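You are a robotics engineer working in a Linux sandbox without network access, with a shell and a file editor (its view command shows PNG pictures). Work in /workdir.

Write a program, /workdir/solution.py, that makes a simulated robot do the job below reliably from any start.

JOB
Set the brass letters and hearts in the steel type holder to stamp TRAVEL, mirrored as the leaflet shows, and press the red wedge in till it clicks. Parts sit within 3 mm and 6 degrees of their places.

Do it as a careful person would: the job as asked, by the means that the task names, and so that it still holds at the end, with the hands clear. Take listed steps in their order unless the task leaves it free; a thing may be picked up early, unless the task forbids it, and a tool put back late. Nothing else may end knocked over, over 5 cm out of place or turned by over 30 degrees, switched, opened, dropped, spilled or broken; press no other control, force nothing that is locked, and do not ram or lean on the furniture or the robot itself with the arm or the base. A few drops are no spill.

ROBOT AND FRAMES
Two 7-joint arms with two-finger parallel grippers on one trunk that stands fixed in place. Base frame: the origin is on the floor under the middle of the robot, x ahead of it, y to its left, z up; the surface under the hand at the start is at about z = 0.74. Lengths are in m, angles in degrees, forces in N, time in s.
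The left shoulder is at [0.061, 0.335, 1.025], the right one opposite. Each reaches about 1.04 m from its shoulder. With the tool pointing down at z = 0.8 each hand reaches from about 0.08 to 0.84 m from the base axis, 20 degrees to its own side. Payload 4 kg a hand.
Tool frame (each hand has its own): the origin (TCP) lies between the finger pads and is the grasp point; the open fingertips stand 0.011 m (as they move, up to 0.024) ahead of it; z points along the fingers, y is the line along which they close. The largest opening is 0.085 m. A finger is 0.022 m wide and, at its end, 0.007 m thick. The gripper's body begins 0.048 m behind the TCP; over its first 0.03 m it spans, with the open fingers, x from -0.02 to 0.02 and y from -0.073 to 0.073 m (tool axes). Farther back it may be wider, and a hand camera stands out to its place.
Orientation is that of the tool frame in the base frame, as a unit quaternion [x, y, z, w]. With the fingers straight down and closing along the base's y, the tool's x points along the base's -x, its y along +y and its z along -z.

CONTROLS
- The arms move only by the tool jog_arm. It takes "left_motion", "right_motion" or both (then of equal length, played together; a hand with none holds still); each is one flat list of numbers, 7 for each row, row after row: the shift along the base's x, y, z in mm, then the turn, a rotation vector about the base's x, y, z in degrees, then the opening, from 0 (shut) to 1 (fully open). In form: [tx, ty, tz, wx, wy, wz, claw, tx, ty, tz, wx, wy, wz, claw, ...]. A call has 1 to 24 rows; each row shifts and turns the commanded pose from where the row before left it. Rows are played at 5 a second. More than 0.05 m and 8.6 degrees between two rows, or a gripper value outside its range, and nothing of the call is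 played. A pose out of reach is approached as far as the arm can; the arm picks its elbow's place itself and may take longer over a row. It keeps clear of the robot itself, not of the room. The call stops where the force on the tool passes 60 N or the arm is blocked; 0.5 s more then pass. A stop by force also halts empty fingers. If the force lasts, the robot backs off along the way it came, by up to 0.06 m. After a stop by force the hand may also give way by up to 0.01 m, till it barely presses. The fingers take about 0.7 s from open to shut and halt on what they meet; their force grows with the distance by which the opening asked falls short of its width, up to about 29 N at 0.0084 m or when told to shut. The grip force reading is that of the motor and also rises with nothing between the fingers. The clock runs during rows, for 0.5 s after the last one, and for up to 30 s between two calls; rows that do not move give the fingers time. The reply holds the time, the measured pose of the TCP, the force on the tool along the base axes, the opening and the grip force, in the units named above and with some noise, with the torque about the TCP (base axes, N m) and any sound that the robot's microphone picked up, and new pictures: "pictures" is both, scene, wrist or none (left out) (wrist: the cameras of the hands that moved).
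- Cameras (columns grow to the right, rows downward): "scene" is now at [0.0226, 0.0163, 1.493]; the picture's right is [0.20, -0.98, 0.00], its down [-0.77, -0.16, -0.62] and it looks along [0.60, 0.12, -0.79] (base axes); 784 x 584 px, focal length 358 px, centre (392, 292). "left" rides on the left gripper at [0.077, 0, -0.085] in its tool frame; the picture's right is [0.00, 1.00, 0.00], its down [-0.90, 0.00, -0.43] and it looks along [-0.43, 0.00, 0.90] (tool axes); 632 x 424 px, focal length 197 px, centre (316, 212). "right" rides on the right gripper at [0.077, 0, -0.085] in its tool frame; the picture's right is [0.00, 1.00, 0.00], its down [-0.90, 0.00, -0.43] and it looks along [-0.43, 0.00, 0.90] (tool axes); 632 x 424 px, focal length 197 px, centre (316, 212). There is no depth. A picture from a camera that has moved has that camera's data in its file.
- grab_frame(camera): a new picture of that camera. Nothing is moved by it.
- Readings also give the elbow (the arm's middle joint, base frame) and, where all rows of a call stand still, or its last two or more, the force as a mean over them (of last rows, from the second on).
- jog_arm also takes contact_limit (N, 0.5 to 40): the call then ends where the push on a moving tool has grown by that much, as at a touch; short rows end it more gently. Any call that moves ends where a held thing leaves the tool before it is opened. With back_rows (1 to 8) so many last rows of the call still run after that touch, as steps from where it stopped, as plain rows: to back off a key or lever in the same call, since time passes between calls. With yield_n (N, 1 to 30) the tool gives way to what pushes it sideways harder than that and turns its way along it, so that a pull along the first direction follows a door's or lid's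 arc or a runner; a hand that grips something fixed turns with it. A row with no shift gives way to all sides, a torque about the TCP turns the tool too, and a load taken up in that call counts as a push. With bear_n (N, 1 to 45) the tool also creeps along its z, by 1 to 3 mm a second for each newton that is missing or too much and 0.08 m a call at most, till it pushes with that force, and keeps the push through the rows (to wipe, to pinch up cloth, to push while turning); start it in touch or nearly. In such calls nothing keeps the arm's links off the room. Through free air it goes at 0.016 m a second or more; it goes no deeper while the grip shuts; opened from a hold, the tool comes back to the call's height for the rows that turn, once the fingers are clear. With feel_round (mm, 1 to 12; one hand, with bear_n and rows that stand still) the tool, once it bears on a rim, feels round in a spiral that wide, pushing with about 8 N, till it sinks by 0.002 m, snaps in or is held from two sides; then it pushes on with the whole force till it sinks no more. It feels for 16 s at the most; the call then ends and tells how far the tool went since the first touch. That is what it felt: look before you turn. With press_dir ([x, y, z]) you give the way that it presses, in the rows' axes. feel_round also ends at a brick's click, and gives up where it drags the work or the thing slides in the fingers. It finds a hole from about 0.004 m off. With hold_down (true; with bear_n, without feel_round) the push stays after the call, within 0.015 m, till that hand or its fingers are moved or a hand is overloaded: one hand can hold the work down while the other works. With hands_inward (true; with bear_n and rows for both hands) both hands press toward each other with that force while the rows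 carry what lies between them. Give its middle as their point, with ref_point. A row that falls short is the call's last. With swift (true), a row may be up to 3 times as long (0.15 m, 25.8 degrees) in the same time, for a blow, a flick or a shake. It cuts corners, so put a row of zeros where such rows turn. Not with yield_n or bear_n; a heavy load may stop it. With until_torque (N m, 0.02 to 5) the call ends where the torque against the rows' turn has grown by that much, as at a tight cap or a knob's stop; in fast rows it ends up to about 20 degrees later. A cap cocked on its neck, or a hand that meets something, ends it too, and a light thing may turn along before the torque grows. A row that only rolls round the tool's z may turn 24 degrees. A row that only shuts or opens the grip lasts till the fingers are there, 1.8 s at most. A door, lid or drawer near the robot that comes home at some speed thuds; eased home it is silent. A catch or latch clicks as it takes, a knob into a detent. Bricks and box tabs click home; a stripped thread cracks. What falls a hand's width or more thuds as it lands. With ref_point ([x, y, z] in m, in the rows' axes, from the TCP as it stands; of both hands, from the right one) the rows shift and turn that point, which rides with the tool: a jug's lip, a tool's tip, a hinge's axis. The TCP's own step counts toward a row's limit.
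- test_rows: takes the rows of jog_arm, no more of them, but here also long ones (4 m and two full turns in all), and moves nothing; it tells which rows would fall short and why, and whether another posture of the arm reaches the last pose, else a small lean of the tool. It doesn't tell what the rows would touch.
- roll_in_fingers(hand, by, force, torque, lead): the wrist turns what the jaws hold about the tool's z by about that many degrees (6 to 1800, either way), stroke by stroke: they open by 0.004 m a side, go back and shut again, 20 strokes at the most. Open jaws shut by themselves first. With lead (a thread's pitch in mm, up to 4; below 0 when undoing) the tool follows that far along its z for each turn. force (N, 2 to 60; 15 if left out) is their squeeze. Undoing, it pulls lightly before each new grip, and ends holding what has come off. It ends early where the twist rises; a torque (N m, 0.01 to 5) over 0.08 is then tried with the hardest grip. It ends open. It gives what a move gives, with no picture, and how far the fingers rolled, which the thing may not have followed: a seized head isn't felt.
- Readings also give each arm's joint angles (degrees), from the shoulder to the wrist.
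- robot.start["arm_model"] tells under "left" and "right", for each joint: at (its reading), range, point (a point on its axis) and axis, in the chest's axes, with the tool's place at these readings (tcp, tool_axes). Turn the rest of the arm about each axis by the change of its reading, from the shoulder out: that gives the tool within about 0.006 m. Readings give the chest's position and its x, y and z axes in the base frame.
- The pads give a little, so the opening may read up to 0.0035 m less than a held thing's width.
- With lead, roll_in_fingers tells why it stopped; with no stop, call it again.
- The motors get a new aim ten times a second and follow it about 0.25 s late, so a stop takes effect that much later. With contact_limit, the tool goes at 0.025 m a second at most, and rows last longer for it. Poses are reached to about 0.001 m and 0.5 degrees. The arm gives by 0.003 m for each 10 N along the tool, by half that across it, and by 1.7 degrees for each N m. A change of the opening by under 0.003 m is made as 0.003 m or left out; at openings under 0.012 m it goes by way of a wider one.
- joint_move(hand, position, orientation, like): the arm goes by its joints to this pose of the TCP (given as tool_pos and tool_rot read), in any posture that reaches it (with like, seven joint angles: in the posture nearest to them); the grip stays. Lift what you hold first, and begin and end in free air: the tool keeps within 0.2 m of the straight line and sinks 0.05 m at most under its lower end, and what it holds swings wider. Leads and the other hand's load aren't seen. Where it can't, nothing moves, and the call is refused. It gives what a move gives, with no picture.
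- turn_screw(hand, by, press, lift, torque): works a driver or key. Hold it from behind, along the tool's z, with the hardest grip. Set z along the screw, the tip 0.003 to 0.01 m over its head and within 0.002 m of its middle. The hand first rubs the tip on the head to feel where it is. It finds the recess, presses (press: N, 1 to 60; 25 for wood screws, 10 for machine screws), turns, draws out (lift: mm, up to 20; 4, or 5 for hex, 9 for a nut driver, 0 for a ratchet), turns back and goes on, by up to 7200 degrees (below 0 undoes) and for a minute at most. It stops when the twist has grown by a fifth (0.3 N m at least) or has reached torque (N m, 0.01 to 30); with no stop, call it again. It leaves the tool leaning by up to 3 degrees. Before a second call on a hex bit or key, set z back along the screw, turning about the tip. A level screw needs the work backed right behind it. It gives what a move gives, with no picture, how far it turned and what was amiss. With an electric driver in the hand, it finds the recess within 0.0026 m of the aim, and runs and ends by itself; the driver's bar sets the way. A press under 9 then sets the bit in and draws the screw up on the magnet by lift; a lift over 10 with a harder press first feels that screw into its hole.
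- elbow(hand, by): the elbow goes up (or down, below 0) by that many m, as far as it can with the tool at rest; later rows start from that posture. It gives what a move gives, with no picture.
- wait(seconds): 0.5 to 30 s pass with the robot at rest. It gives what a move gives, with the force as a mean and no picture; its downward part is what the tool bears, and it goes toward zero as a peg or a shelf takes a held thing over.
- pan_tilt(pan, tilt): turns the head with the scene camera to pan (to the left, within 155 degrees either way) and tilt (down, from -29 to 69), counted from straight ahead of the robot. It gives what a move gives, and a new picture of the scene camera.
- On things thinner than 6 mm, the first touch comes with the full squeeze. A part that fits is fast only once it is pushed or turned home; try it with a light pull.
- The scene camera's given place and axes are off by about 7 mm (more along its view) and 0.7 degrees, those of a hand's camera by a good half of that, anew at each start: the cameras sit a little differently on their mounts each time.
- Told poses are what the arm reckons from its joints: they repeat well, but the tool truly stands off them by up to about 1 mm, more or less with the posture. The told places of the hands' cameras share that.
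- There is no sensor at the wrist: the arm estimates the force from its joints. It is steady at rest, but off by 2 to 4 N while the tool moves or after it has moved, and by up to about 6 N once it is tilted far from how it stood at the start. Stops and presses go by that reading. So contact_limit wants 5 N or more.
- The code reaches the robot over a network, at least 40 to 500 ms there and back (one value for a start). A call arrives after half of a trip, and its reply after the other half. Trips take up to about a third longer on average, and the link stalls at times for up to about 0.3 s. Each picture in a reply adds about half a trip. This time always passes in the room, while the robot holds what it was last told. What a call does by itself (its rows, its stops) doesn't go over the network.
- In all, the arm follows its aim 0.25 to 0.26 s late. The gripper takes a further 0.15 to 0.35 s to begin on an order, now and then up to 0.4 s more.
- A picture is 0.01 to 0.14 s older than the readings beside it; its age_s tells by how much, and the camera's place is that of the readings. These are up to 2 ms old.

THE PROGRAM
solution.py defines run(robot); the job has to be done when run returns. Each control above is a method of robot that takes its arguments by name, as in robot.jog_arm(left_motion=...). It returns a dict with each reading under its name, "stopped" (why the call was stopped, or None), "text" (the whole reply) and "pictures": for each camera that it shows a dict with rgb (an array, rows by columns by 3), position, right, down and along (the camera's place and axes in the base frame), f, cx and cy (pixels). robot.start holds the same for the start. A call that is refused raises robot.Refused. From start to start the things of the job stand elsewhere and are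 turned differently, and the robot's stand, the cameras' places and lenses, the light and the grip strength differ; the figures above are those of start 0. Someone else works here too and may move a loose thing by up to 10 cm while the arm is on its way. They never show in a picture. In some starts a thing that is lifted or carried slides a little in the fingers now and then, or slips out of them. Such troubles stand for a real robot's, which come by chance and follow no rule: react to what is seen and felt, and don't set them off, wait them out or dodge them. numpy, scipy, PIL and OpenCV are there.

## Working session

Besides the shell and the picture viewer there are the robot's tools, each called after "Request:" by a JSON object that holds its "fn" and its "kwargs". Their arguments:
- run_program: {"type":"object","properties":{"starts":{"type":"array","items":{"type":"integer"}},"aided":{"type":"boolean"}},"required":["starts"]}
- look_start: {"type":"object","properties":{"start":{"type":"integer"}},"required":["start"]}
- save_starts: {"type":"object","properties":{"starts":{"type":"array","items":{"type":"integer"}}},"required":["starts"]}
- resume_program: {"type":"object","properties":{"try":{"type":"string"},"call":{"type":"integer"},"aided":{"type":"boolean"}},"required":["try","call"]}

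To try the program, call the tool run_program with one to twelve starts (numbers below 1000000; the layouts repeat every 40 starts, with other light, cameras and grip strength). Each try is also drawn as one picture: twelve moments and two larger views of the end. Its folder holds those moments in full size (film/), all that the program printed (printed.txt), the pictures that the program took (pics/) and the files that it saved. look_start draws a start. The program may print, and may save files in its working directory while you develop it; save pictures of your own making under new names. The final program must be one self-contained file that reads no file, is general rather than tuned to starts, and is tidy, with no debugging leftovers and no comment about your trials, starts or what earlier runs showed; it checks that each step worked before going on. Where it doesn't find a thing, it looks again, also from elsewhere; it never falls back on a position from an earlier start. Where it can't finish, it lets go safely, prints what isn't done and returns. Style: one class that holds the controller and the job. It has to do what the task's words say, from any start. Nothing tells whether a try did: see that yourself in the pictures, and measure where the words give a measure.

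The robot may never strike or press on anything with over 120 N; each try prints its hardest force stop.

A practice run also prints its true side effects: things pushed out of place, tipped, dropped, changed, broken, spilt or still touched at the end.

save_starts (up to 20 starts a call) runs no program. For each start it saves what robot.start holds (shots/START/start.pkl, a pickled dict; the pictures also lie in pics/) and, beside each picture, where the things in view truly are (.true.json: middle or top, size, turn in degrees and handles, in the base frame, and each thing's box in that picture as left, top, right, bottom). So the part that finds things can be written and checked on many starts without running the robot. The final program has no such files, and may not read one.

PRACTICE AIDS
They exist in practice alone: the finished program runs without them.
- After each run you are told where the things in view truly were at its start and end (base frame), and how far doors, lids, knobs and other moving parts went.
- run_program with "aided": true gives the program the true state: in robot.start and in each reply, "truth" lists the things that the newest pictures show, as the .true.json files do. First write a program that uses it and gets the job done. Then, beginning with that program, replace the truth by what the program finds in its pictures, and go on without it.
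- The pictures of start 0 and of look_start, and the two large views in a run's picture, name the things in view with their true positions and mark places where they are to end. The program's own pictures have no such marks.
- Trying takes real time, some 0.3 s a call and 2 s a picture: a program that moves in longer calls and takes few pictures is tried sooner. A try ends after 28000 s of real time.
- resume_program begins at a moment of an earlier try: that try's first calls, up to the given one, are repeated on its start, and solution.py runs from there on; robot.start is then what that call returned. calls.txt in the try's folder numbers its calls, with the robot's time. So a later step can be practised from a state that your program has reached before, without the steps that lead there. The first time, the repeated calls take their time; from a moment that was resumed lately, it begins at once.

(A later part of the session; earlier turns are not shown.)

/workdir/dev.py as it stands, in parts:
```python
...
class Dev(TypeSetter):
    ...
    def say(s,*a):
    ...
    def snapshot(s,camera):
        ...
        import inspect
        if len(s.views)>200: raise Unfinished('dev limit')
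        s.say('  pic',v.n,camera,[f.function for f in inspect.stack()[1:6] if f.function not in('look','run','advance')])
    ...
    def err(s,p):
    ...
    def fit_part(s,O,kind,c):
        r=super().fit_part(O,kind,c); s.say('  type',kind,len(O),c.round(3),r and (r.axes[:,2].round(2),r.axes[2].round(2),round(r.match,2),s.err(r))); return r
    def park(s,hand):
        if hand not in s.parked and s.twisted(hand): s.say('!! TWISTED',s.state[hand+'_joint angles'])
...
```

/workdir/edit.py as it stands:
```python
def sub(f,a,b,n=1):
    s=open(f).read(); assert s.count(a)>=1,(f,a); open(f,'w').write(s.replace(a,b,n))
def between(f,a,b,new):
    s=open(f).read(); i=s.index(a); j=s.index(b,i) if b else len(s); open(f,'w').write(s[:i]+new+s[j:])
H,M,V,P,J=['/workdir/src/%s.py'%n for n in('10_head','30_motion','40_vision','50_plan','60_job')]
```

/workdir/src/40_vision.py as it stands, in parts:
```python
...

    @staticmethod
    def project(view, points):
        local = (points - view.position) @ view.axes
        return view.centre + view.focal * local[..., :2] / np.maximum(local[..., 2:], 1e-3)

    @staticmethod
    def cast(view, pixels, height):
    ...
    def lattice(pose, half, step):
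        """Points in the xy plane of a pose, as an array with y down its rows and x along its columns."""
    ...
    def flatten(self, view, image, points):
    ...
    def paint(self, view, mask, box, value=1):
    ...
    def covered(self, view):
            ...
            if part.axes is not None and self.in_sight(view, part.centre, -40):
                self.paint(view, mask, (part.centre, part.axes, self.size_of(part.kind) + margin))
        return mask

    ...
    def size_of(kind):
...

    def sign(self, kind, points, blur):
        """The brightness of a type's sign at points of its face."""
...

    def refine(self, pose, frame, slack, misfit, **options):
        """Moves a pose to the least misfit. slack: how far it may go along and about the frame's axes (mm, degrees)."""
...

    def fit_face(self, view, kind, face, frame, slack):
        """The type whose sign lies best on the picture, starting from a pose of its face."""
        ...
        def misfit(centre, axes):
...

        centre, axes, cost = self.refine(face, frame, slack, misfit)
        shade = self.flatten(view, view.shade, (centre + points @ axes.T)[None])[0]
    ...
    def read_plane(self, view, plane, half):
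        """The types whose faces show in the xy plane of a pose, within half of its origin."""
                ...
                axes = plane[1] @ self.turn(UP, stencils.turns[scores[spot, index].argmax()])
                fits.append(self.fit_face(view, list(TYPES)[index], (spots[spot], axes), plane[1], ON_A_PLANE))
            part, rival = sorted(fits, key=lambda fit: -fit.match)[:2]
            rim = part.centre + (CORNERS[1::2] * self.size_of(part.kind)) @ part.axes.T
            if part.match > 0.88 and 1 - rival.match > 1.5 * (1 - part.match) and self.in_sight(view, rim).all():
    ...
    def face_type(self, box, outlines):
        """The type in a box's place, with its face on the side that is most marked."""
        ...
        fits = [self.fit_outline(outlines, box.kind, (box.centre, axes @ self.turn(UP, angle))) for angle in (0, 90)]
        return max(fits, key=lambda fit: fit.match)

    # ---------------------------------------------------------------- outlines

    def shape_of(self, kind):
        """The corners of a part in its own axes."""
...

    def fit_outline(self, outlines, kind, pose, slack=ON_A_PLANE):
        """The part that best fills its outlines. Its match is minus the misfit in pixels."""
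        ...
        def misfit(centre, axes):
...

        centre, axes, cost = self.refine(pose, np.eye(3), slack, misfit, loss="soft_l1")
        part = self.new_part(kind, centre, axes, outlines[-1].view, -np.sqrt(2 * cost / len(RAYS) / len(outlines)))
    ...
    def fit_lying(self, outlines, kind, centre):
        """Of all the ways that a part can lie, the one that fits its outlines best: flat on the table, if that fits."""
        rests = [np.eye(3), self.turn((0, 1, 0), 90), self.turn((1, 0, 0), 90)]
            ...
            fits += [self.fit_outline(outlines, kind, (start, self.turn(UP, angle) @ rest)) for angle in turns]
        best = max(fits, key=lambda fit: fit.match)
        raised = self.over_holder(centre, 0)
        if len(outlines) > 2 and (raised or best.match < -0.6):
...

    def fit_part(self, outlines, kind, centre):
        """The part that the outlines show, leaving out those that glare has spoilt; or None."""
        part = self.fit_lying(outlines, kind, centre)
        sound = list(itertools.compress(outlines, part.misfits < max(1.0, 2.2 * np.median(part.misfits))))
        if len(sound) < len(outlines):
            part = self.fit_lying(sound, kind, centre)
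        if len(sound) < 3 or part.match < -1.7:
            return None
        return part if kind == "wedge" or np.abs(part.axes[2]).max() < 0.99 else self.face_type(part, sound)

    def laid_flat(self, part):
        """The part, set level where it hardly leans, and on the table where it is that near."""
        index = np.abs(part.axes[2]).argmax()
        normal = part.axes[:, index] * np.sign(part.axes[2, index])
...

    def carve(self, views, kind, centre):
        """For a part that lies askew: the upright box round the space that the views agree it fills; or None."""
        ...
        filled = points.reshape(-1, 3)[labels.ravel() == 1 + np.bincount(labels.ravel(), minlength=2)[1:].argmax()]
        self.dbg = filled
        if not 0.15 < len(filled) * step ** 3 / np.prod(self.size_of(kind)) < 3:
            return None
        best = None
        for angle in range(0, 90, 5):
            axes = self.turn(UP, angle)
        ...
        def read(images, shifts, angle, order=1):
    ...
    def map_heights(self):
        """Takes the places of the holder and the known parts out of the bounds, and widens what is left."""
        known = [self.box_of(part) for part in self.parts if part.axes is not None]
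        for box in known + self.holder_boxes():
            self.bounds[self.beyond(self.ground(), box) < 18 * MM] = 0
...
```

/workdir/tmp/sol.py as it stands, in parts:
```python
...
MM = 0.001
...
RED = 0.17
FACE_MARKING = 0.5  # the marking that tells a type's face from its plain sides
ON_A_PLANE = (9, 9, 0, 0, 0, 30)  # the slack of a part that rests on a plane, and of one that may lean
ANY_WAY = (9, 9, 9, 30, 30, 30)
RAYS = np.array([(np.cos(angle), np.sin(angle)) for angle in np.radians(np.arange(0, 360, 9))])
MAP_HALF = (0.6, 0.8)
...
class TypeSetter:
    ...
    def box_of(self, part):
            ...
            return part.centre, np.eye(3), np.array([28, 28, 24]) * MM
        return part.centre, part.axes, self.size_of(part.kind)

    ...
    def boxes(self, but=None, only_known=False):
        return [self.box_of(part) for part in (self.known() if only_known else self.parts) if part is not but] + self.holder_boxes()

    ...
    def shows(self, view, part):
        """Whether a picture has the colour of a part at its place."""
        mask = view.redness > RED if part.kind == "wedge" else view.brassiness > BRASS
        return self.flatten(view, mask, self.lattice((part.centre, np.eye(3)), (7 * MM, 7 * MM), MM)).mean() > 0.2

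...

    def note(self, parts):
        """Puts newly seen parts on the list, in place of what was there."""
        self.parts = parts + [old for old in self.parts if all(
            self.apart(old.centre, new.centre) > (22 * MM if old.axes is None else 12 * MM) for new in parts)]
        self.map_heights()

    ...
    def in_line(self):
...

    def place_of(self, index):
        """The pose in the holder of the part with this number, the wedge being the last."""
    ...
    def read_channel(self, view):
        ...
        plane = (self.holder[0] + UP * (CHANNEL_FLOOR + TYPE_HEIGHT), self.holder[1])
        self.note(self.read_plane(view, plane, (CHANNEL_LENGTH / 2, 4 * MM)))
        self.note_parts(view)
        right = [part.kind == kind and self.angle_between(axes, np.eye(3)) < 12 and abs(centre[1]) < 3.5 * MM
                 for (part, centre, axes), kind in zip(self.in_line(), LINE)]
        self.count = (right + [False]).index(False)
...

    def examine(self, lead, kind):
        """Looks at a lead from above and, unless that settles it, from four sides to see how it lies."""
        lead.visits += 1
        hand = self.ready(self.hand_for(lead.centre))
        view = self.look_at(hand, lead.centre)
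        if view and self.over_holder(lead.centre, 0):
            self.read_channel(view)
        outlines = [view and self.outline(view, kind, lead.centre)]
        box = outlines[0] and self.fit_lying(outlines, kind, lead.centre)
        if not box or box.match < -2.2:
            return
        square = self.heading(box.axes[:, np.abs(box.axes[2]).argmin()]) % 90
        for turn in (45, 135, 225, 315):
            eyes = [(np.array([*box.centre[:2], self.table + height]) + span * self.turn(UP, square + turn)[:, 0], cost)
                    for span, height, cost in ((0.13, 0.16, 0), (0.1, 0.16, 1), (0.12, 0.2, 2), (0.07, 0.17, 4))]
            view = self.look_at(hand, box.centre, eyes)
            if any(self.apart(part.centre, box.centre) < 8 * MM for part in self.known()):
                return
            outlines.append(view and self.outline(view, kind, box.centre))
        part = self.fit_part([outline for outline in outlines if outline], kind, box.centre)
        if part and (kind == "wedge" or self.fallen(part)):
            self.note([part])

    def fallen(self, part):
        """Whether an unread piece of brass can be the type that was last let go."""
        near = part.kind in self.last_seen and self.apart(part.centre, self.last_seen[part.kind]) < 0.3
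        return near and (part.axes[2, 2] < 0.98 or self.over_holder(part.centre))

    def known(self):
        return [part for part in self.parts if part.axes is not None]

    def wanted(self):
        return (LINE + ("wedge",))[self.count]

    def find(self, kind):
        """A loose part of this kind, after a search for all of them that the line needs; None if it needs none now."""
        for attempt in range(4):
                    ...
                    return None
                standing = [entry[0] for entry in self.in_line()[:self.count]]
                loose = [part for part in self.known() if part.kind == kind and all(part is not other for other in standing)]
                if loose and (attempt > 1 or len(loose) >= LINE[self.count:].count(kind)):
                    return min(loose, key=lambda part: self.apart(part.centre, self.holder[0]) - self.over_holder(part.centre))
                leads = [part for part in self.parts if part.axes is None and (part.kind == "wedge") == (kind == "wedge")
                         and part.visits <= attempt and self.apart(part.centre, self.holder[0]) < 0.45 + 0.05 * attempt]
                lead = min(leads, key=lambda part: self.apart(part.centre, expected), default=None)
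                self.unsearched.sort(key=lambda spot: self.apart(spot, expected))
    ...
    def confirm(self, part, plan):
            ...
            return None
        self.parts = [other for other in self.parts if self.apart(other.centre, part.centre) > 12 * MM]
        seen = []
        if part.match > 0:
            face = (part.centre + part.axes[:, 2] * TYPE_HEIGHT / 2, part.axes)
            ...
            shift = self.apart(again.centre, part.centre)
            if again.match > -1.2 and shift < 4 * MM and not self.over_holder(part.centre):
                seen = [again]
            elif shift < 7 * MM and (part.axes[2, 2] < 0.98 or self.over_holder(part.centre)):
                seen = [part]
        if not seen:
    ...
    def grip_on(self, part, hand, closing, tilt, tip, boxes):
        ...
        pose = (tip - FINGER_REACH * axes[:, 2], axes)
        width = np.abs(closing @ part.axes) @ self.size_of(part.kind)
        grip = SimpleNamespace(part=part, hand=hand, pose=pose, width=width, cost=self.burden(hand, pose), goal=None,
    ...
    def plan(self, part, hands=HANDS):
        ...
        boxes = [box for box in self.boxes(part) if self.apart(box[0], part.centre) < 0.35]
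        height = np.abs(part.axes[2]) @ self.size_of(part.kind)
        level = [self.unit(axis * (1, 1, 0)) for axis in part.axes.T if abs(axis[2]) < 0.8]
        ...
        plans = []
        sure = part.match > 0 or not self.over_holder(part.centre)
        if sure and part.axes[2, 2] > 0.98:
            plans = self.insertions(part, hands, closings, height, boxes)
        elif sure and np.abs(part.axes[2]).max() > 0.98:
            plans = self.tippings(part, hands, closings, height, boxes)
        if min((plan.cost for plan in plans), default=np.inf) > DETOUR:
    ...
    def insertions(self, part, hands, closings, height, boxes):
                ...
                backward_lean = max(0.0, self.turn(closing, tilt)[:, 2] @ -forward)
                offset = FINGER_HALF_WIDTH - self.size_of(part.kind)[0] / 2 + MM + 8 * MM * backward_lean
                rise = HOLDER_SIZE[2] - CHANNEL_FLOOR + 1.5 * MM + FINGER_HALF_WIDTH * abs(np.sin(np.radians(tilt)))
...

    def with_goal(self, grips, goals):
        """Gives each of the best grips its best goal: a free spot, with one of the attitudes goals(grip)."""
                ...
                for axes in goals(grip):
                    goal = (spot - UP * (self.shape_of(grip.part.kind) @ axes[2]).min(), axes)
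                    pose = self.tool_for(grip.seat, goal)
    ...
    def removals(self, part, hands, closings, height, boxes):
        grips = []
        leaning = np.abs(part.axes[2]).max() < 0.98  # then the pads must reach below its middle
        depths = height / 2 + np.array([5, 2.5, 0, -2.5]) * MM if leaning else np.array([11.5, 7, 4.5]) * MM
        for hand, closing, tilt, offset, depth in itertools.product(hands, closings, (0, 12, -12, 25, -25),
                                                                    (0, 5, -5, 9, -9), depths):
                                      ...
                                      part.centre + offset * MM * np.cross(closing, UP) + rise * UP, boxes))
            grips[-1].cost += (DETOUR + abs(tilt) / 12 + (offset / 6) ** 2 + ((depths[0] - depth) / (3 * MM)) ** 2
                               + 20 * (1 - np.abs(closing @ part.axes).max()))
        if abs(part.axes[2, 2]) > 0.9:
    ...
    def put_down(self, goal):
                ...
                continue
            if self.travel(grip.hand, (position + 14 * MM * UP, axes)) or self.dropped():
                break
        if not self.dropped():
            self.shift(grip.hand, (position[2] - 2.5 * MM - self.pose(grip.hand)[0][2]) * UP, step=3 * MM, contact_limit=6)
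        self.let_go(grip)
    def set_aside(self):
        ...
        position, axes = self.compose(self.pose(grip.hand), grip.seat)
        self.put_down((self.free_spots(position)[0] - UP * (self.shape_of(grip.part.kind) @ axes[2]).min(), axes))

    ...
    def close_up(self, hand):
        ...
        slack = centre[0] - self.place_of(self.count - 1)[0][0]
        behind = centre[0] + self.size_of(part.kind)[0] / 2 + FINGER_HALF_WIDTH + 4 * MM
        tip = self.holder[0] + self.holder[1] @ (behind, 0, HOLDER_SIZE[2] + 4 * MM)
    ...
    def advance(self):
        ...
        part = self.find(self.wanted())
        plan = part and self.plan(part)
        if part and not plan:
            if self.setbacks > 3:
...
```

```bash
cd /workdir; cp -r src tmp/src_018; cat > /tmp/e1.py <<'X'
from edit import *
sub(H,'''FACE_MARKING = 0.5  # the marking that tells a type's face from its plain sides
ON_A_PLANE = (9, 9, 0, 0, 0, 30)  # the slack of a part that rests on a plane, and of one that may lean
ANY_WAY = (9, 9, 9, 30, 30, 30)
''','')
between(V,'''    @staticmethod
    def new_part(''','    def sign(','''    def new_part(self, kind, centre, axes=None, view=None, match=0.0):
        """A part as seen in a view. Without axes it is only a lead, and without a kind some thing of brass.

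        Its match is above 0 if its sign was read. A part that is askew is known only by the upright box round it.
        """
        return SimpleNamespace(kind=kind, centre=centre, axes=axes, size=self.size_of(kind), view=view, match=match,
                               askew=False, visits=0)

''')
sub(V,'self.paint(view, mask, (part.centre, part.axes, self.size_of(part.kind) + margin))','self.paint(view, mask, (part.centre, part.axes, part.size + margin))')
between(V,'    def refine(','    def fit_face(','''    def refine(self, pose, frame, misfit, **options):
        """Shifts and turns a pose in the xy plane of a frame to where its misfit is least."""
        def moved(change):
            return pose[0] + frame[:, :2] @ change[:2] * MM, self.turn(frame[:, 2], change[2]) @ pose[1]

        fit = least_squares(lambda change: np.append(misfit(*moved(change)), change / (300, 300, 1000)), np.zeros(3),
                            ftol=1e-4, max_nfev=25, **options)
        return *moved(fit.x), fit.cost

''')
sub(V,'def fit_face(self, view, kind, face, frame, slack):','def fit_face(self, view, kind, face):')
sub(V,'self.refine(face, frame, slack, misfit)','self.refine(face, face[1], misfit)')
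sub(V,'(spots[spot], axes), plane[1], ON_A_PLANE))','(spots[spot], axes)))')
sub(V,'rim = part.centre + (CORNERS[1::2] * self.size_of(part.kind)) @ part.axes.T','rim = part.centre + (CORNERS[1::2] * part.size) @ part.axes.T')
sub(V,'def fit_outline(self, outlines, kind, pose, slack=ON_A_PLANE):','def fit_outline(self, outlines, kind, pose):')
sub(V,'self.refine(pose, np.eye(3), slack, misfit, loss','self.refine(pose, np.eye(3), misfit, loss')
sub(V,'''"""Of all the ways that a part can lie, the one that fits its outlines best: flat on the table, if that fits."""''','''"""Of all the ways that a part can lie flat on the table, the one that fits its outlines best."""''')
between(V,'''        best = max(fits, key=lambda fit: fit.match)
        raised''','    def fit_part(','''        return max(fits, key=lambda fit: fit.match)

''')
between(V,'    def fit_part(','    def carve(','''    def fit_part(self, outlines, kind, centre):
        """The part flat on the table that the outlines show, leaving out those that glare has spoilt; or None."""
        if len(outlines) < 3:
            return None
        part = self.fit_lying(outlines, kind, centre)
        sound = list(itertools.compress(outlines, part.misfits < max(1.0, 2.2 * np.median(part.misfits))))
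        if len(sound) < len(outlines):
            part = self.fit_lying(sound, kind, centre)
        if len(sound) < 3 or part.match < -1.3:
            return None
        return part if kind == "wedge" else self.face_type(part, sound)

''')
sub(V,'        self.dbg = filled\n','')
between(V,'''        best = None
        for angle in range(0, 90, 5):''','''    @staticmethod
    def colour_of''','''        boxes = []
        for angle in range(0, 90, 5):
            axes = self.turn(UP, angle) @ self.holder[1]
            low, high = np.percentile(filled @ axes, (1, 99), axis=0)
            boxes.append((np.prod(high - low + step) * (0.9 if angle == 0 else 1), axes, low, high))
        _, axes, low, high = min(boxes, key=lambda box: box[0])
        part = self.new_part(kind, axes @ (low + high) / 2, axes, views[-1])
        part.size, part.askew = high - low + step, True
        return part

''')
sub(P,'return part.centre, part.axes, self.size_of(part.kind)','return part.centre, part.axes, part.size')
sub(P,'''        return [self.box_of(part) for part in (self.known() if only_known else self.parts) if part is not but] + self.holder_boxes()''',
'''        parts = self.known() if only_known else self.parts
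        return [self.box_of(part) for part in parts if part is not but] + self.holder_boxes()''')
sub(V,'''        known = [self.box_of(part) for part in self.parts if part.axes is not None]
        for box in known + self.holder_boxes():''','''        for box in self.boxes(only_known=True):''')
sub(P,'''        mask = view.redness > RED if part.kind == "wedge" else view.brassiness > BRASS
        return self.flatten(view, mask, self.lattice((part.centre, np.eye(3)), (7 * MM, 7 * MM), MM)).mean() > 0.2''',
'''        patch = self.lattice((part.centre, np.eye(3)), (7 * MM, 7 * MM), MM)
        return self.flatten(view, self.colour_of(view, part.kind), patch).mean() > 0.2''')
sub(P,'''        self.parts = parts + [old for old in self.parts if all(
            self.apart(old.centre, new.centre) > (22 * MM if old.axes is None else 12 * MM) for new in parts)]
''','''        self.parts = parts + [old for old in self.parts if not any(self.same_place(old, new) for new in parts)]
''')
sub(P,'''    def note(self, parts):''','''    def same_place(self, old, new):
        if old.axes is None:
            return self.apart(old.centre, new.centre) < 22 * MM
        return np.linalg.norm(old.centre - new.centre) < 13 * MM

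    def note(self, parts):''')
between(P,'    def examine(','    def known(','''    def examine(self, lead, kind):
        """Looks at a lead from above and, unless that settles it, from four sides to see how it lies."""
        lead.visits += 1
        hand, centre = self.ready(self.hand_for(lead.centre)), lead.centre
        raised = self.over_holder(centre, 0)
        fallen = kind in self.last_seen and self.apart(centre, self.last_seen[kind]) < 0.3
        views = [self.look_at(hand, centre)]
        if views[0] is None or not fallen and kind != "wedge":
            return
        if raised:
            self.read_channel(views[0])
        outline = self.outline(views[0], kind, centre)
        square = self.heading(self.holder[1][:, 0])
        if outline and not raised:
            box = self.fit_lying([outline], kind, centre)
            if box.match < -2.2 and not fallen:
                return
            centre, square = box.centre, self.heading(box.axes[:, np.abs(box.axes[2]).argmin()])
        elif not self.over_holder(centre, 25 * MM):
            return
        for turn in (45, 135, 225, 315):
            if kind != self.wanted() or any(part.kind == kind and self.apart(part.centre, centre) < 15 * MM
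                                            or not raised and self.apart(part.centre, centre) < 8 * MM
                                            for part in self.loose()):
                return
            eyes = [(np.array([*centre[:2], self.table + height]) + span * self.turn(UP, square + turn)[:, 0], cost)
                    for span, height, cost in ((0.13, 0.16, 0), (0.1, 0.16, 1), (0.12, 0.2, 2), (0.07, 0.17, 4))]
            views += filter(None, [self.look_at(hand, centre, eyes)])
        outlines = list(filter(None, (self.outline(view, kind, centre) for view in views if not raised)))
        part = self.fit_part(outlines, kind, centre)
        if fallen and (part is None or self.over_holder(part.centre) or kind != "wedge" and part.axes[2, 2] > 0.98):
            part = self.carve(views, kind, centre)
        if part:
            self.note([part])

''')
sub(P,'''    def wanted(self):''','''    def loose(self):
        """The known parts that don't yet stand in their places."""
        standing = [entry[0] for entry in self.in_line()[:self.count]]
        return [part for part in self.known() if all(part is not other for other in standing)]

    def wanted(self):''')
sub(P,'''                standing = [entry[0] for entry in self.in_line()[:self.count]]
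                loose = [part for part in self.known() if part.kind == kind and all(part is not other for other in standing)]
''','''                loose = [part for part in self.loose() if part.kind == kind]
''')
sub(P,'''        self.parts = [other for other in self.parts if self.apart(other.centre, part.centre) > 12 * MM]
        seen = []
        if part.match > 0:''','''        self.parts = [other for other in self.parts if not self.same_place(other, part)]
        seen = []
        if part.askew:
            seen = [part] if self.shows(view, part) else []
        elif part.match > 0:''')
sub(P,'''            if again.match > -1.2 and shift < 4 * MM and not self.over_holder(part.centre):
                seen = [again]
            elif shift < 7 * MM and (part.axes[2, 2] < 0.98 or self.over_holder(part.centre)):
                seen = [part]''','''            if again.match > -1.2 and shift < 4 * MM:
                seen = [again]
            elif shift < 7 * MM and part.axes[2, 2] < 0.98:
                seen = [part]''')
sub(P,'width = np.abs(closing @ part.axes) @ self.size_of(part.kind)','width = np.abs(closing @ part.axes) @ part.size')
sub(P,'height = np.abs(part.axes[2]) @ self.size_of(part.kind)','height = np.abs(part.axes[2]) @ part.size')
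sub(P,'''        sure = part.match > 0 or not self.over_holder(part.centre)
        if sure and part.axes[2, 2] > 0.98:
            plans = self.insertions(part, hands, closings, height, boxes)
        elif sure and np.abs(part.axes[2]).max() > 0.98:
''','''        if part.axes[2, 2] > 0.98 and not part.askew and part.kind == self.wanted() and not self.strays(part):
            plans = self.insertions(part, hands, closings, height, boxes)
        elif part.axes[2, 2] < 0.98:
''')
sub(P,'offset = FINGER_HALF_WIDTH - self.size_of(part.kind)[0] / 2','offset = FINGER_HALF_WIDTH - part.size[0] / 2')
sub(P,'goal = (spot - UP * (self.shape_of(grip.part.kind) @ axes[2]).min(), axes)','goal = self.resting(grip.part, spot, axes)')
sub(P,'''    def with_goal(''','''    @staticmethod
    def resting(part, spot, axes):
        """The pose of a part that rests on a spot of the table with these axes."""
        return spot + UP * (np.abs(axes[2]) @ part.size / 2 + 2 * MM * part.askew), axes

    def with_goal(''')
sub(P,'''        leaning = np.abs(part.axes[2]).max() < 0.98  # then the pads must reach below its middle
        depths = height / 2 + np.array([5, 2.5, 0, -2.5]) * MM if leaning else np.array([11.5, 7, 4.5]) * MM
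''','''        depths = min(height, 18 * MM) * np.array([1, 0.8, 0.6]) if part.askew else np.array([11.5, 7, 4.5]) * MM
''')
sub(P,'''+ ((depths[0] - depth) / (3 * MM)) ** 2
                               + 20 * (1 - np.abs(closing @ part.axes).max()))''','''+ ((depths[0] - depth) / (3 * MM)) ** 2
                               + part.askew * grips[-1].width / (4 * MM))''')
sub(P,'''    def place_of(self, index):''','''    def strays(self, but):
        """The known parts in the channel, but one, that don't belong where they are."""
        return [entry[0] for entry in self.in_line()[self.count:] if entry[0] is not but]

    def place_of(self, index):''')
sub(P,'''right = [part.kind == kind and self.angle_between(axes, np.eye(3)) < 12 and abs(centre[1]) < 3.5 * MM
                 for (part, centre, axes), kind in zip(self.in_line(), LINE)]''','''right = [part.kind == kind and not part.askew and self.angle_between(axes, np.eye(3)) < 12
                 and abs(centre[1]) < 3.5 * MM for (part, centre, axes), kind in zip(self.in_line(), LINE)]''')
sub(J,'(position + 14 * MM * UP, axes)) or','(position + 18 * MM * UP, axes)) or')
sub(J,'''            self.shift(grip.hand, (position[2] - 2.5 * MM - self.pose(grip.hand)[0][2]) * UP, step=3 * MM, contact_limit=6)''',
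'''            left = self.pose(grip.hand)[0][2] - position[2] + 2.5 * MM
            self.shift(grip.hand, -left * UP, step=3 * MM, contact_limit=6)''')
sub(J,'self.put_down((self.free_spots(position)[0] - UP * (self.shape_of(grip.part.kind) @ axes[2]).min(), axes))','self.put_down(self.resting(grip.part, self.free_spots(position)[0], axes))')
sub(J,'behind = centre[0] + self.size_of(part.kind)[0] / 2','behind = centre[0] + part.size[0] / 2')
sub(J,'''        plan = part and self.plan(part)
''','''        if part and not part.askew and self.strays(part):
            part = self.strays(None)[-1]
        plan = part and self.plan(part)
''')
X
python /tmp/e1.py; cat t20.py t22.py seqs.py; grep -n "size_of" src/*.py
```

```text
import pickle,numpy as np,build,sys,itertools,time
m=build.module(); MM=.001; b=build.bare(m); mk=b.marking
for s in pickle.load(open('tmp/seqs.pkl','rb')):
    O=[]; c=s['c'].copy(); c[2]=.7515; kind=s['kind']
    for k in s['views']:
        b.mount[k['camera']]=k['mount']; b.holder=k['holder']; b.parts=[b.new_part(*p) for p in k['parts'] if b.apart(p[1],c)>.014]
        v=b.develop(k['camera'],k['pic']); o=b.outline(v,kind,c)
        if o: O.append(o)
    M={}
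    def marking(v,side,size):
        r=mk(v,side,size); M.setdefault(tuple(side[1][:,2].round(1)),[]).append(r); return r
    b.marking=marking; t0=time.time(); p=b.fit_part(O,kind,c); t=s['t']
    print(s['run'][4:],s['ids'][0],kind,b.over_holder(c),t['tilt'],t['yaw'],p and (((p.centre-t['centre'])/MM).round(0).tolist(),np.degrees(np.arccos(p.axes[2])).round().tolist(),round(float(p.match),2),p.misfits.round(1).tolist(),len(O)),sorted([round(float(np.mean(x)),1) for x in M.values()])[::-1][:2],'%.1fs'%(time.time()-t0))
import pickle,numpy as np,build,sys,itertools,time,cv2
from PIL import Image
m=build.module(); MM=.001; b=build.bare(m); rows=[]; n=0
for s in pickle.load(open('tmp/seqs.pkl','rb')):
    O=[]; c=s['c'].copy(); c[2]=.7515; kind=s['kind']; t=s['t']
    b.holder=s['views'][0]['holder']
    if len(s['views'])<4: continue
    if not b.over_holder(c):
        n+=1
        if n%6: continue
    for k in s['views']:
        b.mount[k['camera']]=k['mount']; b.holder=k['holder']; b.parts=[b.new_part(*p) for p in k['parts'] if b.apart(p[1],np.array(t['centre']))>.008]
        O.append(b.develop(k['camera'],k['pic']))
    t0=time.time(); p=b.carve(O,kind,c)
    print(s['run'],s['ids'][0],len(O),kind,b.over_holder(c),t['tilt'],t['yaw'],t['foot_top_z'],'vol %.2f'%(len(b.dbg)*1.5e-3**3/np.prod(b.size_of(kind))),p and (((p.centre-t['centre'])/MM)[:2].round(0).tolist(),round(b.heading(p.axes[:,0])),(p.size/MM).round().tolist(),(p.centre[2]+p.size[2]*np.array([-.5,.5])).round(3).tolist()),'%.1fs'%(time.time()-t0))
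# collects examine sequences of runs into tmp/seqs.pkl
import re,glob,pickle,sys,numpy as np
S=[]
for d in [d for a in sys.argv[1:] for d in sorted(glob.glob('runs/'+a+'*'))]:
    V=pickle.load(open(d+'/views.pkl','rb')); cur=None; seen=[]; kind=None
    for l in open(d+'/log.txt'):
        if m:=re.search(r'  pic (\d+)',l): n=int(m[1])
        if m:=re.search(r'LOST (\w+)|PLAN (\w+)',l): kind=m[1] or m[2]
        if m:=re.search(r'  type (\w+) 5 \[([^\]]*)\]',l):
            S.append(dict(run=d[5:],kind=m[1],c=np.array(m[2].split(),float),views=V[n-4:n+1],ids=list(range(n-4,n+1))))
        if m:=re.search(r'  type (\d) \[([^\]]*)\]',l):
            c=np.array(m[2].split(),float)
            if m[1]=='1': cur=dict(run=d[5:],kind=kind,c=c,views=[],ids=[]); S.append(cur)
            cur['views'].append(V[n]); cur['ids'].append(n)
out=[]
for s in S:
    T=[t for t in s['views'][0]['truth'] if np.hypot(*(np.array(t['centre'])-s['c'])[:2])<.016 and 'holder' not in t['name']]
    if not T or len(s['views'])<3: continue
    s['t']=T[0]
    if sum(o['run']==s['run'] and np.linalg.norm(np.array(o['t']['centre'])-T[0]['centre'])<.004 and abs(o['t']['tilt']-T[0]['tilt'])<5 for o in out)<2: out.append(s)
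pickle.dump(out,open('tmp/seqs.pkl','wb')); print(len(out))
src/40_vision.py:87:    def size_of(kind):
src/40_vision.py:97:        return SimpleNamespace(kind=kind, centre=centre, axes=axes, size=self.size_of(kind), view=view, match=match,
src/40_vision.py:133:        points = self.lattice((np.zeros(3), np.eye(3)), self.size_of(kind)[:2] / 2 - 1.1 * MM, 0.5 * MM).reshape(-1, 3)
src/40_vision.py:205:        size, sides = self.size_of(box.kind), []
src/40_vision.py:220:        corners = CORNERS * self.size_of(kind)
src/40_vision.py:246:        shape = self.shape_of(kind) * (1 - 1.1 * MM / self.size_of(kind))  # blur rounds the corners off
src/40_vision.py:304:        if not 0.15 < len(filled) * step ** 3 / np.prod(self.size_of(kind)) < 3:
src/50_plan.py:369:        sizes = [self.size_of(kind) for kind in (LINE + ("wedge",))[:index + 1]]
```

```bash
cd /workdir; cat > /tmp/e2.py <<'X'
from edit import *
between(P,'    def examine(','    def known(','''    def examine(self, lead, kind):
        """Looks at a lead from above and, unless that settles it, from four sides to see how it lies."""
        lead.visits += 1
        hand, centre = self.ready(self.hand_for(lead.centre)), lead.centre
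        raised = self.over_holder(centre, 0)
        fallen = kind in self.last_seen and self.apart(centre, self.last_seen[kind]) < 0.3
        views, square = [self.look_at(hand, centre)], self.heading(self.holder[1][:, 0])
        if views[0] is None:
            return
        if raised:
            self.read_channel(views[0])
        if not raised and (outline := self.outline(views[0], kind, centre)):
            box = self.fit_lying([outline], kind, centre)
            centre, square = box.centre, self.heading(box.axes[:, np.abs(box.axes[2]).argmin()])
            if box.match < (-4 if fallen else -2.2):
                return
        elif not fallen:
            return
        for turn in (45, 135, 225, 315):
            if kind != self.wanted() or not self.leads_near(centre, 30 * MM):
                return
            eyes = [(np.array([*centre[:2], self.table + height]) + span * self.turn(UP, square + turn)[:, 0], cost)
                    for span, height, cost in ((0.13, 0.16, 0), (0.1, 0.16, 1), (0.12, 0.2, 2), (0.07, 0.17, 4))]
            views += filter(None, [self.look_at(hand, centre, eyes)])
        outlines = [] if raised else list(filter(None, (self.outline(view, kind, centre) for view in views)))
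        part = self.fit_part(outlines, kind, centre)
        if part and not self.over_holder(part.centre) and (kind == "wedge" or fallen and part.axes[2, 2] < 0.5):
            self.note([part])
        elif fallen and (part := self.carve(views, kind, centre)):
            self.note([part])

    def leads_near(self, point, distance):
        return [part for part in self.parts if part.axes is None and self.apart(part.centre, point) < distance]

''')
sub(P,'''            if kind != self.wanted() or not self.leads_near(centre, 30 * MM):
                return
''','''            settled = any(self.apart(part.centre, centre) < 8 * MM for part in self.loose())
            if settled or kind != self.wanted() or turn == 45 and not self.leads_near(centre, 30 * MM):
                return
''')
sub(P,'''                leads = [part for part in self.parts if part.axes is None and (part.kind == "wedge") == (kind == "wedge")
                         and part.visits <= attempt and self.apart(part.centre, self.holder[0]) < 0.45 + 0.05 * attempt]
''','''                leads = [part for part in self.leads_near(self.holder[0], 0.45 + 0.05 * attempt)
                         if (part.kind == "wedge") == (kind == "wedge") and part.visits <= attempt]
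''')
sub(P,'''        self.note(self.read_plane(view, plane, (CHANNEL_LENGTH / 2, 4 * MM)))
''','''        self.parts = [part for part in self.parts if part.axes is None
                      or not (self.over_holder(part.centre, 0) and self.plain(view, part.centre))]
        self.note(self.read_plane(view, plane, (CHANNEL_LENGTH / 2, 4 * MM)))
''')
sub('dev.py','''    def park(s,hand):''','''    def carve(s,O,kind,c):
        r=super().carve(O,kind,c); s.say('!! carve',kind,len(O),c.round(3),r and ((r.size/MM).round(),round(r.centre[2]-r.size[2]/2,3),round(s.heading(r.axes[:,0])),s.err(r))); return r
    def read_channel(s,v):
        n=s.count; super().read_channel(v)
        if s.count<n: s.say('!! COUNT FELL',n,s.count,'pic',v.n)
    def park(s,hand):''')
sub('dev.py','''r=super().fit_part(O,kind,c); s.say(''','''r=super().fit_part(O,kind,c); O and s.say(''')
X
python /tmp/e2.py; python seqs.py 015 016 017; python t20.py | awk '{$1=$1};1' | cut -c1-150 | head -70
```

```text
62
start2 45 heart False 90 67.0 ([1.0, -1.0, -0.0], [0.0, 90.0, 90.0], -0.93, [0.6, 0.7, 1.2, 1.1, 0.8], 5) [1.1, 0.3] 0.2s
start2 51 heart False 90 67.0 ([1.0, -0.0, -0.0], [180.0, 90.0, 90.0], -0.86, [0.5, 1.0, 1.0, 0.8], 4) [1.1, 0.3] 0.2s
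start43 44 T False 90 144.0 ([1.0, -0.0, 0.0], [0.0, 90.0, 90.0], -0.78, [0.7, 0.7, 1.0, 0.6, 0.7], 5) [2.3, 0.4] 0.1s
start43 50 T False 90 144.0 ([1.0, -0.0, 0.0], [0.0, 90.0, 90.0], -0.86, [0.7, 0.8, 0.8, 1.2, 0.7], 5) [2.2, 0.5] 0.2s
start21 24 heart False 90 94.0 ([2.0, -1.0, -0.0], [180.0, 90.0, 90.0], -1.08, [1.2, 1.0, 1.1, 1.4], 5) [1.0, 0.2] 0.3s
start21 36 heart False 90 94.0 ([1.0, -1.0, -0.0], [180.0, 90.0, 90.0], -1.1, [1.1, 1.1, 1.2, 1.3], 5) [0.9, 0.3] 0.3s
start21 52 heart False 90 -10.0 ([0.0, 0.0, -0.0], [180.0, 90.0, 90.0], -0.92, [0.9, 1.3, 0.7, 0.8], 4) [1.0, 0.3] 0.2s
start21 95 heart False 90 65.0 ([-0.0, 1.0, -0.0], [0.0, 90.0, 90.0], -0.87, [0.9, 0.9, 1.0, 0.6], 4) [1.1, 0.3] 0.2s
start21 144 E True 90 6.0 None [] 0.1s
start21 152 E True 90 6.0 None [] 0.1s
start3 30 heart False 90 -150.0 ([-1.0, 0.0, -0.0], [0.0, 90.0, 90.0], -1.0, [0.9, 0.7, 1.3, 1.1], 5) [1.1, 0.3] 0.3s
start3 36 heart False 90 -150.0 ([-1.0, 0.0, -0.0], [0.0, 90.0, 90.0], -0.97, [0.9, 0.7, 1.2, 1.1], 5) [1.4, 0.3] 0.3s
start3 55 heart False 90 52.0 ([0.0, 0.0, -0.0], [180.0, 90.0, 90.0], -0.88, [0.6, 1.1, 0.8], 3) [1.4, 0.3] 0.1s
start3 105 L False 90 32.0 ([-1.0, 2.0, 0.0], [90.0, 0.0, 90.0], -0.69, [0.6, 0.6, 0.6, 0.8], 5) [1.7, 0.1] 0.4s
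start43 25 heart True 90 98.0 None [] 0.1s
start43 30 heart True 90 98.0 None [] 0.1s
start43 34 heart False 90 96.0 ([1.0, 0.0, -0.0], [0.0, 90.0, 90.0], -0.78, [0.7, 0.9, 0.6], 3) [1.4, 0.3] 0.1s
start43 38 heart False 90 93.0 ([1.0, 0.0, -0.0], [0.0, 90.0, 90.0], -0.77, [0.6, 0.7, 0.9], 3) [1.3, 0.3] 0.1s
start43 51 L True 128 178.0 None [] 0.1s
start43 57 L True 126 -180.0 None [] 0.1s
start43 69 L True 124 -180.0 None [] 0.1s
start43 74 L True 124 -180.0 None [] 0.2s
start43 187 L True 124 180.0 None [] 0.2s
start6 28 L True 49 -86.0 None [] 0.2s
start6 33 L True 59 -90.0 None [] 0.1s
start6 37 L True 59 -90.0 None [] 0.2s
start8 30 E False 90 -22.0 ([-0.0, 1.0, 0.0], [90.0, 180.0, 90.0], -0.81, [0.6, 1.0, 0.8, 0.6], 4) [1.8, 0.3] 0.2s
start8 36 E False 90 165.0 ([-0.0, 1.0, 0.0], [0.0, 90.0, 90.0], -0.78, [0.6, 0.8, 0.7, 0.8, 0.8], 5) [2.2, 0.4] 0.2s
start8 42 E False 90 89.0 ([-0.0, 2.0, 0.0], [180.0, 90.0, 90.0], -0.8, [0.7, 0.6, 0.8, 0.9], 5) [1.7, 0.3] 0.4s
start8 48 E False 90 89.0 ([-0.0, 2.0, 0.0], [0.0, 90.0, 90.0], -0.68, [0.7, 0.6, 0.6], 5) [1.6, 0.3] 0.3s
start8 72 E False 90 90.0 ([0.0, 1.0, 0.0], [0.0, 90.0, 90.0], -0.91, [0.7, 0.9, 1.0, 0.8, 1.1], 5) [1.9, 0.4] 0.3s
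start8 78 E False 90 91.0 ([-0.0, 1.0, 0.0], [0.0, 90.0, 90.0], -0.81, [0.7, 0.6, 0.9, 0.9], 5) [1.7, 0.3] 0.3s
start8 114 E False 90 94.0 ([0.0, 1.0, 0.0], [0.0, 90.0, 90.0], -0.81, [0.8, 0.6, 0.8, 0.8], 5) [1.6, 0.3] 0.4s
start8 164 E False 90 94.0 ([-0.0, 1.0, 0.0], [nan, 90.0, 90.0], -0.82, [0.7, 0.6, 0.8, 1.0], 5) [1.7, 0.3] 0.8s
start8 182 E False 90 94.0 ([0.0, 2.0, 0.0], [0.0, 90.0, 90.0], -0.8, [0.7, 0.6, 0.9, 0.9], 5) [1.7, 0.4] 0.8s
start8 188 E False 90 94.0 ([0.0, 2.0, 0.0], [0.0, 90.0, 90.0], -0.78, [0.6, 0.6, 0.8, 1.0], 5) [1.7, 0.3] 0.7s
start21 22 L False 90 -141.0 ([0.0, 1.0, 0.0], [90.0, 180.0, 90.0], -1.22, [1.1, 1.2, 1.4, 1.1, 1.9], 5) [1.3, 0.2] 0.2s
start21 28 L False 90 180.0 ([1.0, 1.0, 0.0], [90.0, 180.0, 90.0], -1.15, [1.1, 1.3, 1.4, 1.3, 1.2], 5) [1.4, 0.2] 0.2s
start21 35 L False 90 10.0 ([-0.0, -0.0, 0.0], [nan, 90.0, 90.0], -1.19, [1.1, 1.7, 1.1, 1.3, 1.2], 5) [1.2, 0.3] 0.2s
start21 41 L False 90 4.0 ([-0.0, -0.0, 0.0], [0.0, 90.0, 90.0], -1.15, [1.1, 1.4, 1.3, 1.2, 1.2], 5) [1.3, 0.3] 0.2s
start21 47 L False 90 93.0 ([1.0, -2.0, 0.0], [180.0, 90.0, 90.0], -1.12, [1.1, 1.3, 1.3, 1.1, 1.1], 5) [1.1, 0.3] 0.2s
start21 77 R True 30 -90.0 None [] 0.2s
start21 103 R False 90 175.0 ([-0.0, -0.0, 0.0], [90.0, nan, 90.0], -0.9, [0.7, 1.0, 0.8, 1.0, 0.9], 5) [1.6, 0.2] 0.2s
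start21 117 T False 90 -37.0 ([-1.0, 1.0, 0.0], [0.0, 90.0, 90.0], -1.09, [1.0, 1.2, 1.0, 1.4, 1.1], 5) [1.4, 0.3] 0.2s
start21 136 wedge False 90 -81.0 ([1.0, 0.0, 0.0], [180.0, 90.0, 90.0], -0.44, [0.3, 0.5, 0.4, 0.3, 0.4], 5) [] 0.3s
start21 148 wedge False 0 -111.0 ([1.0, -0.0, 0.0], [90.0, 90.0, 0.0], -0.46, [0.2, 0.4, 0.3, 0.7, 0.3], 5) [] 0.4s
start4 30 heart False 90 -96.0 ([0.0, 2.0, -0.0], [0.0, 90.0, 90.0], -0.74, [0.6, 0.7, 0.6, 0.7, 0.9], 5) [1.2, 0.4] 0.2s
start4 45 L True 90 -91.0 None [] 0.2s
start4 51 L False 90 87.0 ([-1.0, 2.0, 0.0], [0.0, 90.0, 90.0], -0.72, [0.6, 0.6, 0.6, 0.7, 0.9], 5) [2.1, 0.3] 0.2s
start4 85 wedge False 0 -46.0 ([-0.0, 0.0, 0.0], [90.0, 90.0, 0.0], -0.48, [0.2, 0.4, 0.5, 0.6, 0.3], 5) [] 0.3s
start43 28 L True 53 -93.0 None [] 0.2s
start43 38 L True 53 -93.0 None [] 0.3s
start8 28 A False 90 -78.0 ([0.0, 1.0, 0.0], [180.0, 90.0, 90.0], -0.82, [0.8, 0.7, 0.6, 0.6, 1.1], 5) [1.9, 0.8] 0.1s
start8 34 A False 90 -80.0 ([-1.0, 1.0, 0.0], [0.0, 90.0, 90.0], -0.7, [0.6, 0.7, 0.7, 0.8, 0.4], 5) [2.4, 0.3] 0.1s
start8 40 A False 90 -78.0 ([0.0, 1.0, 0.0], [0.0, 90.0, 90.0], -0.8, [0.7, 0.8, 0.9, 0.6, 0.8], 5) [2.0, 0.5] 0.1s
start8 73 wedge False 90 127.0 ([-1.0, 1.0, 0.0], [180.0, 90.0, 90.0], -0.44, [0.5, 0.6, 0.3, 0.3, 0.3], 5) [] 0.2s
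start8 79 wedge False 0 88.0 ([-0.0, 1.0, 0.0], [90.0, 90.0, 0.0], -0.58, [0.5, 0.5, 0.3, 0.6, 0.7], 5) [] 0.2s
start9 27 L False 90 61.0 ([-2.0, 1.0, 0.0], [90.0, 180.0, 90.0], -0.99, [0.9, 1.0, 1.2, 0.9], 5) [2.4, 0.2] 0.3s
start9 34 L False 90 -11.0 ([-1.0, -0.0, 0.0], [0.0, 90.0, 90.0], -0.89, [0.9, 1.0, 0.8, 0.9], 5) [2.1, 0.3] 0.2s
start9 40 L False 90 -87.0 ([-1.0, 1.0, 0.0], [0.0, 90.0, 90.0], -0.78, [0.8, 0.6, 0.8, 0.8, 0.7], 5) [2.1, 0.3] 0.1s
start9 52 E False 90 -110.0 ([0.0, 1.0, 0.0], [180.0, 90.0, 90.0], -0.73, [0.8, 0.7, 0.6, 0.6, 0.7], 5) [1.9, 0.7] 0.1s
start9 59 E False 90 60.0 ([1.0, 1.0, 0.0], [180.0, 90.0, 90.0], -0.78, [0.7, 0.7, 0.7, 0.7, 1.0], 5) [1.7, 0.3] 0.1s/workdir/t20.py:13: RuntimeWarning: invalid value encountered in arccos
  print(s['run'][4:],s['ids'][0],kind,b.over_holder(c),t['tilt'],t['yaw'],p and (((p.centre-t['centre'])/MM).round(0).tolist(),np.degrees(np.arccos(p.axes[2])).round().tolist(),round(float(p.match),2),p.misfits.round(1).tolist(),len(O)),sorted([round(float(np.mean(x)),1) for x in M.values()])[::-1][:2],'%.1fs'%(time.time()-t0))
```

```bash
cd /workdir; python - <<'X'
from edit import *
sub(V,'part.match < -1.3','part.match < -1.5')
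sub('dev.py','len(s.views)>200','len(s.views)>260')
X
python build.py dev.py devdrop.py
```

```text
1618 lines
```

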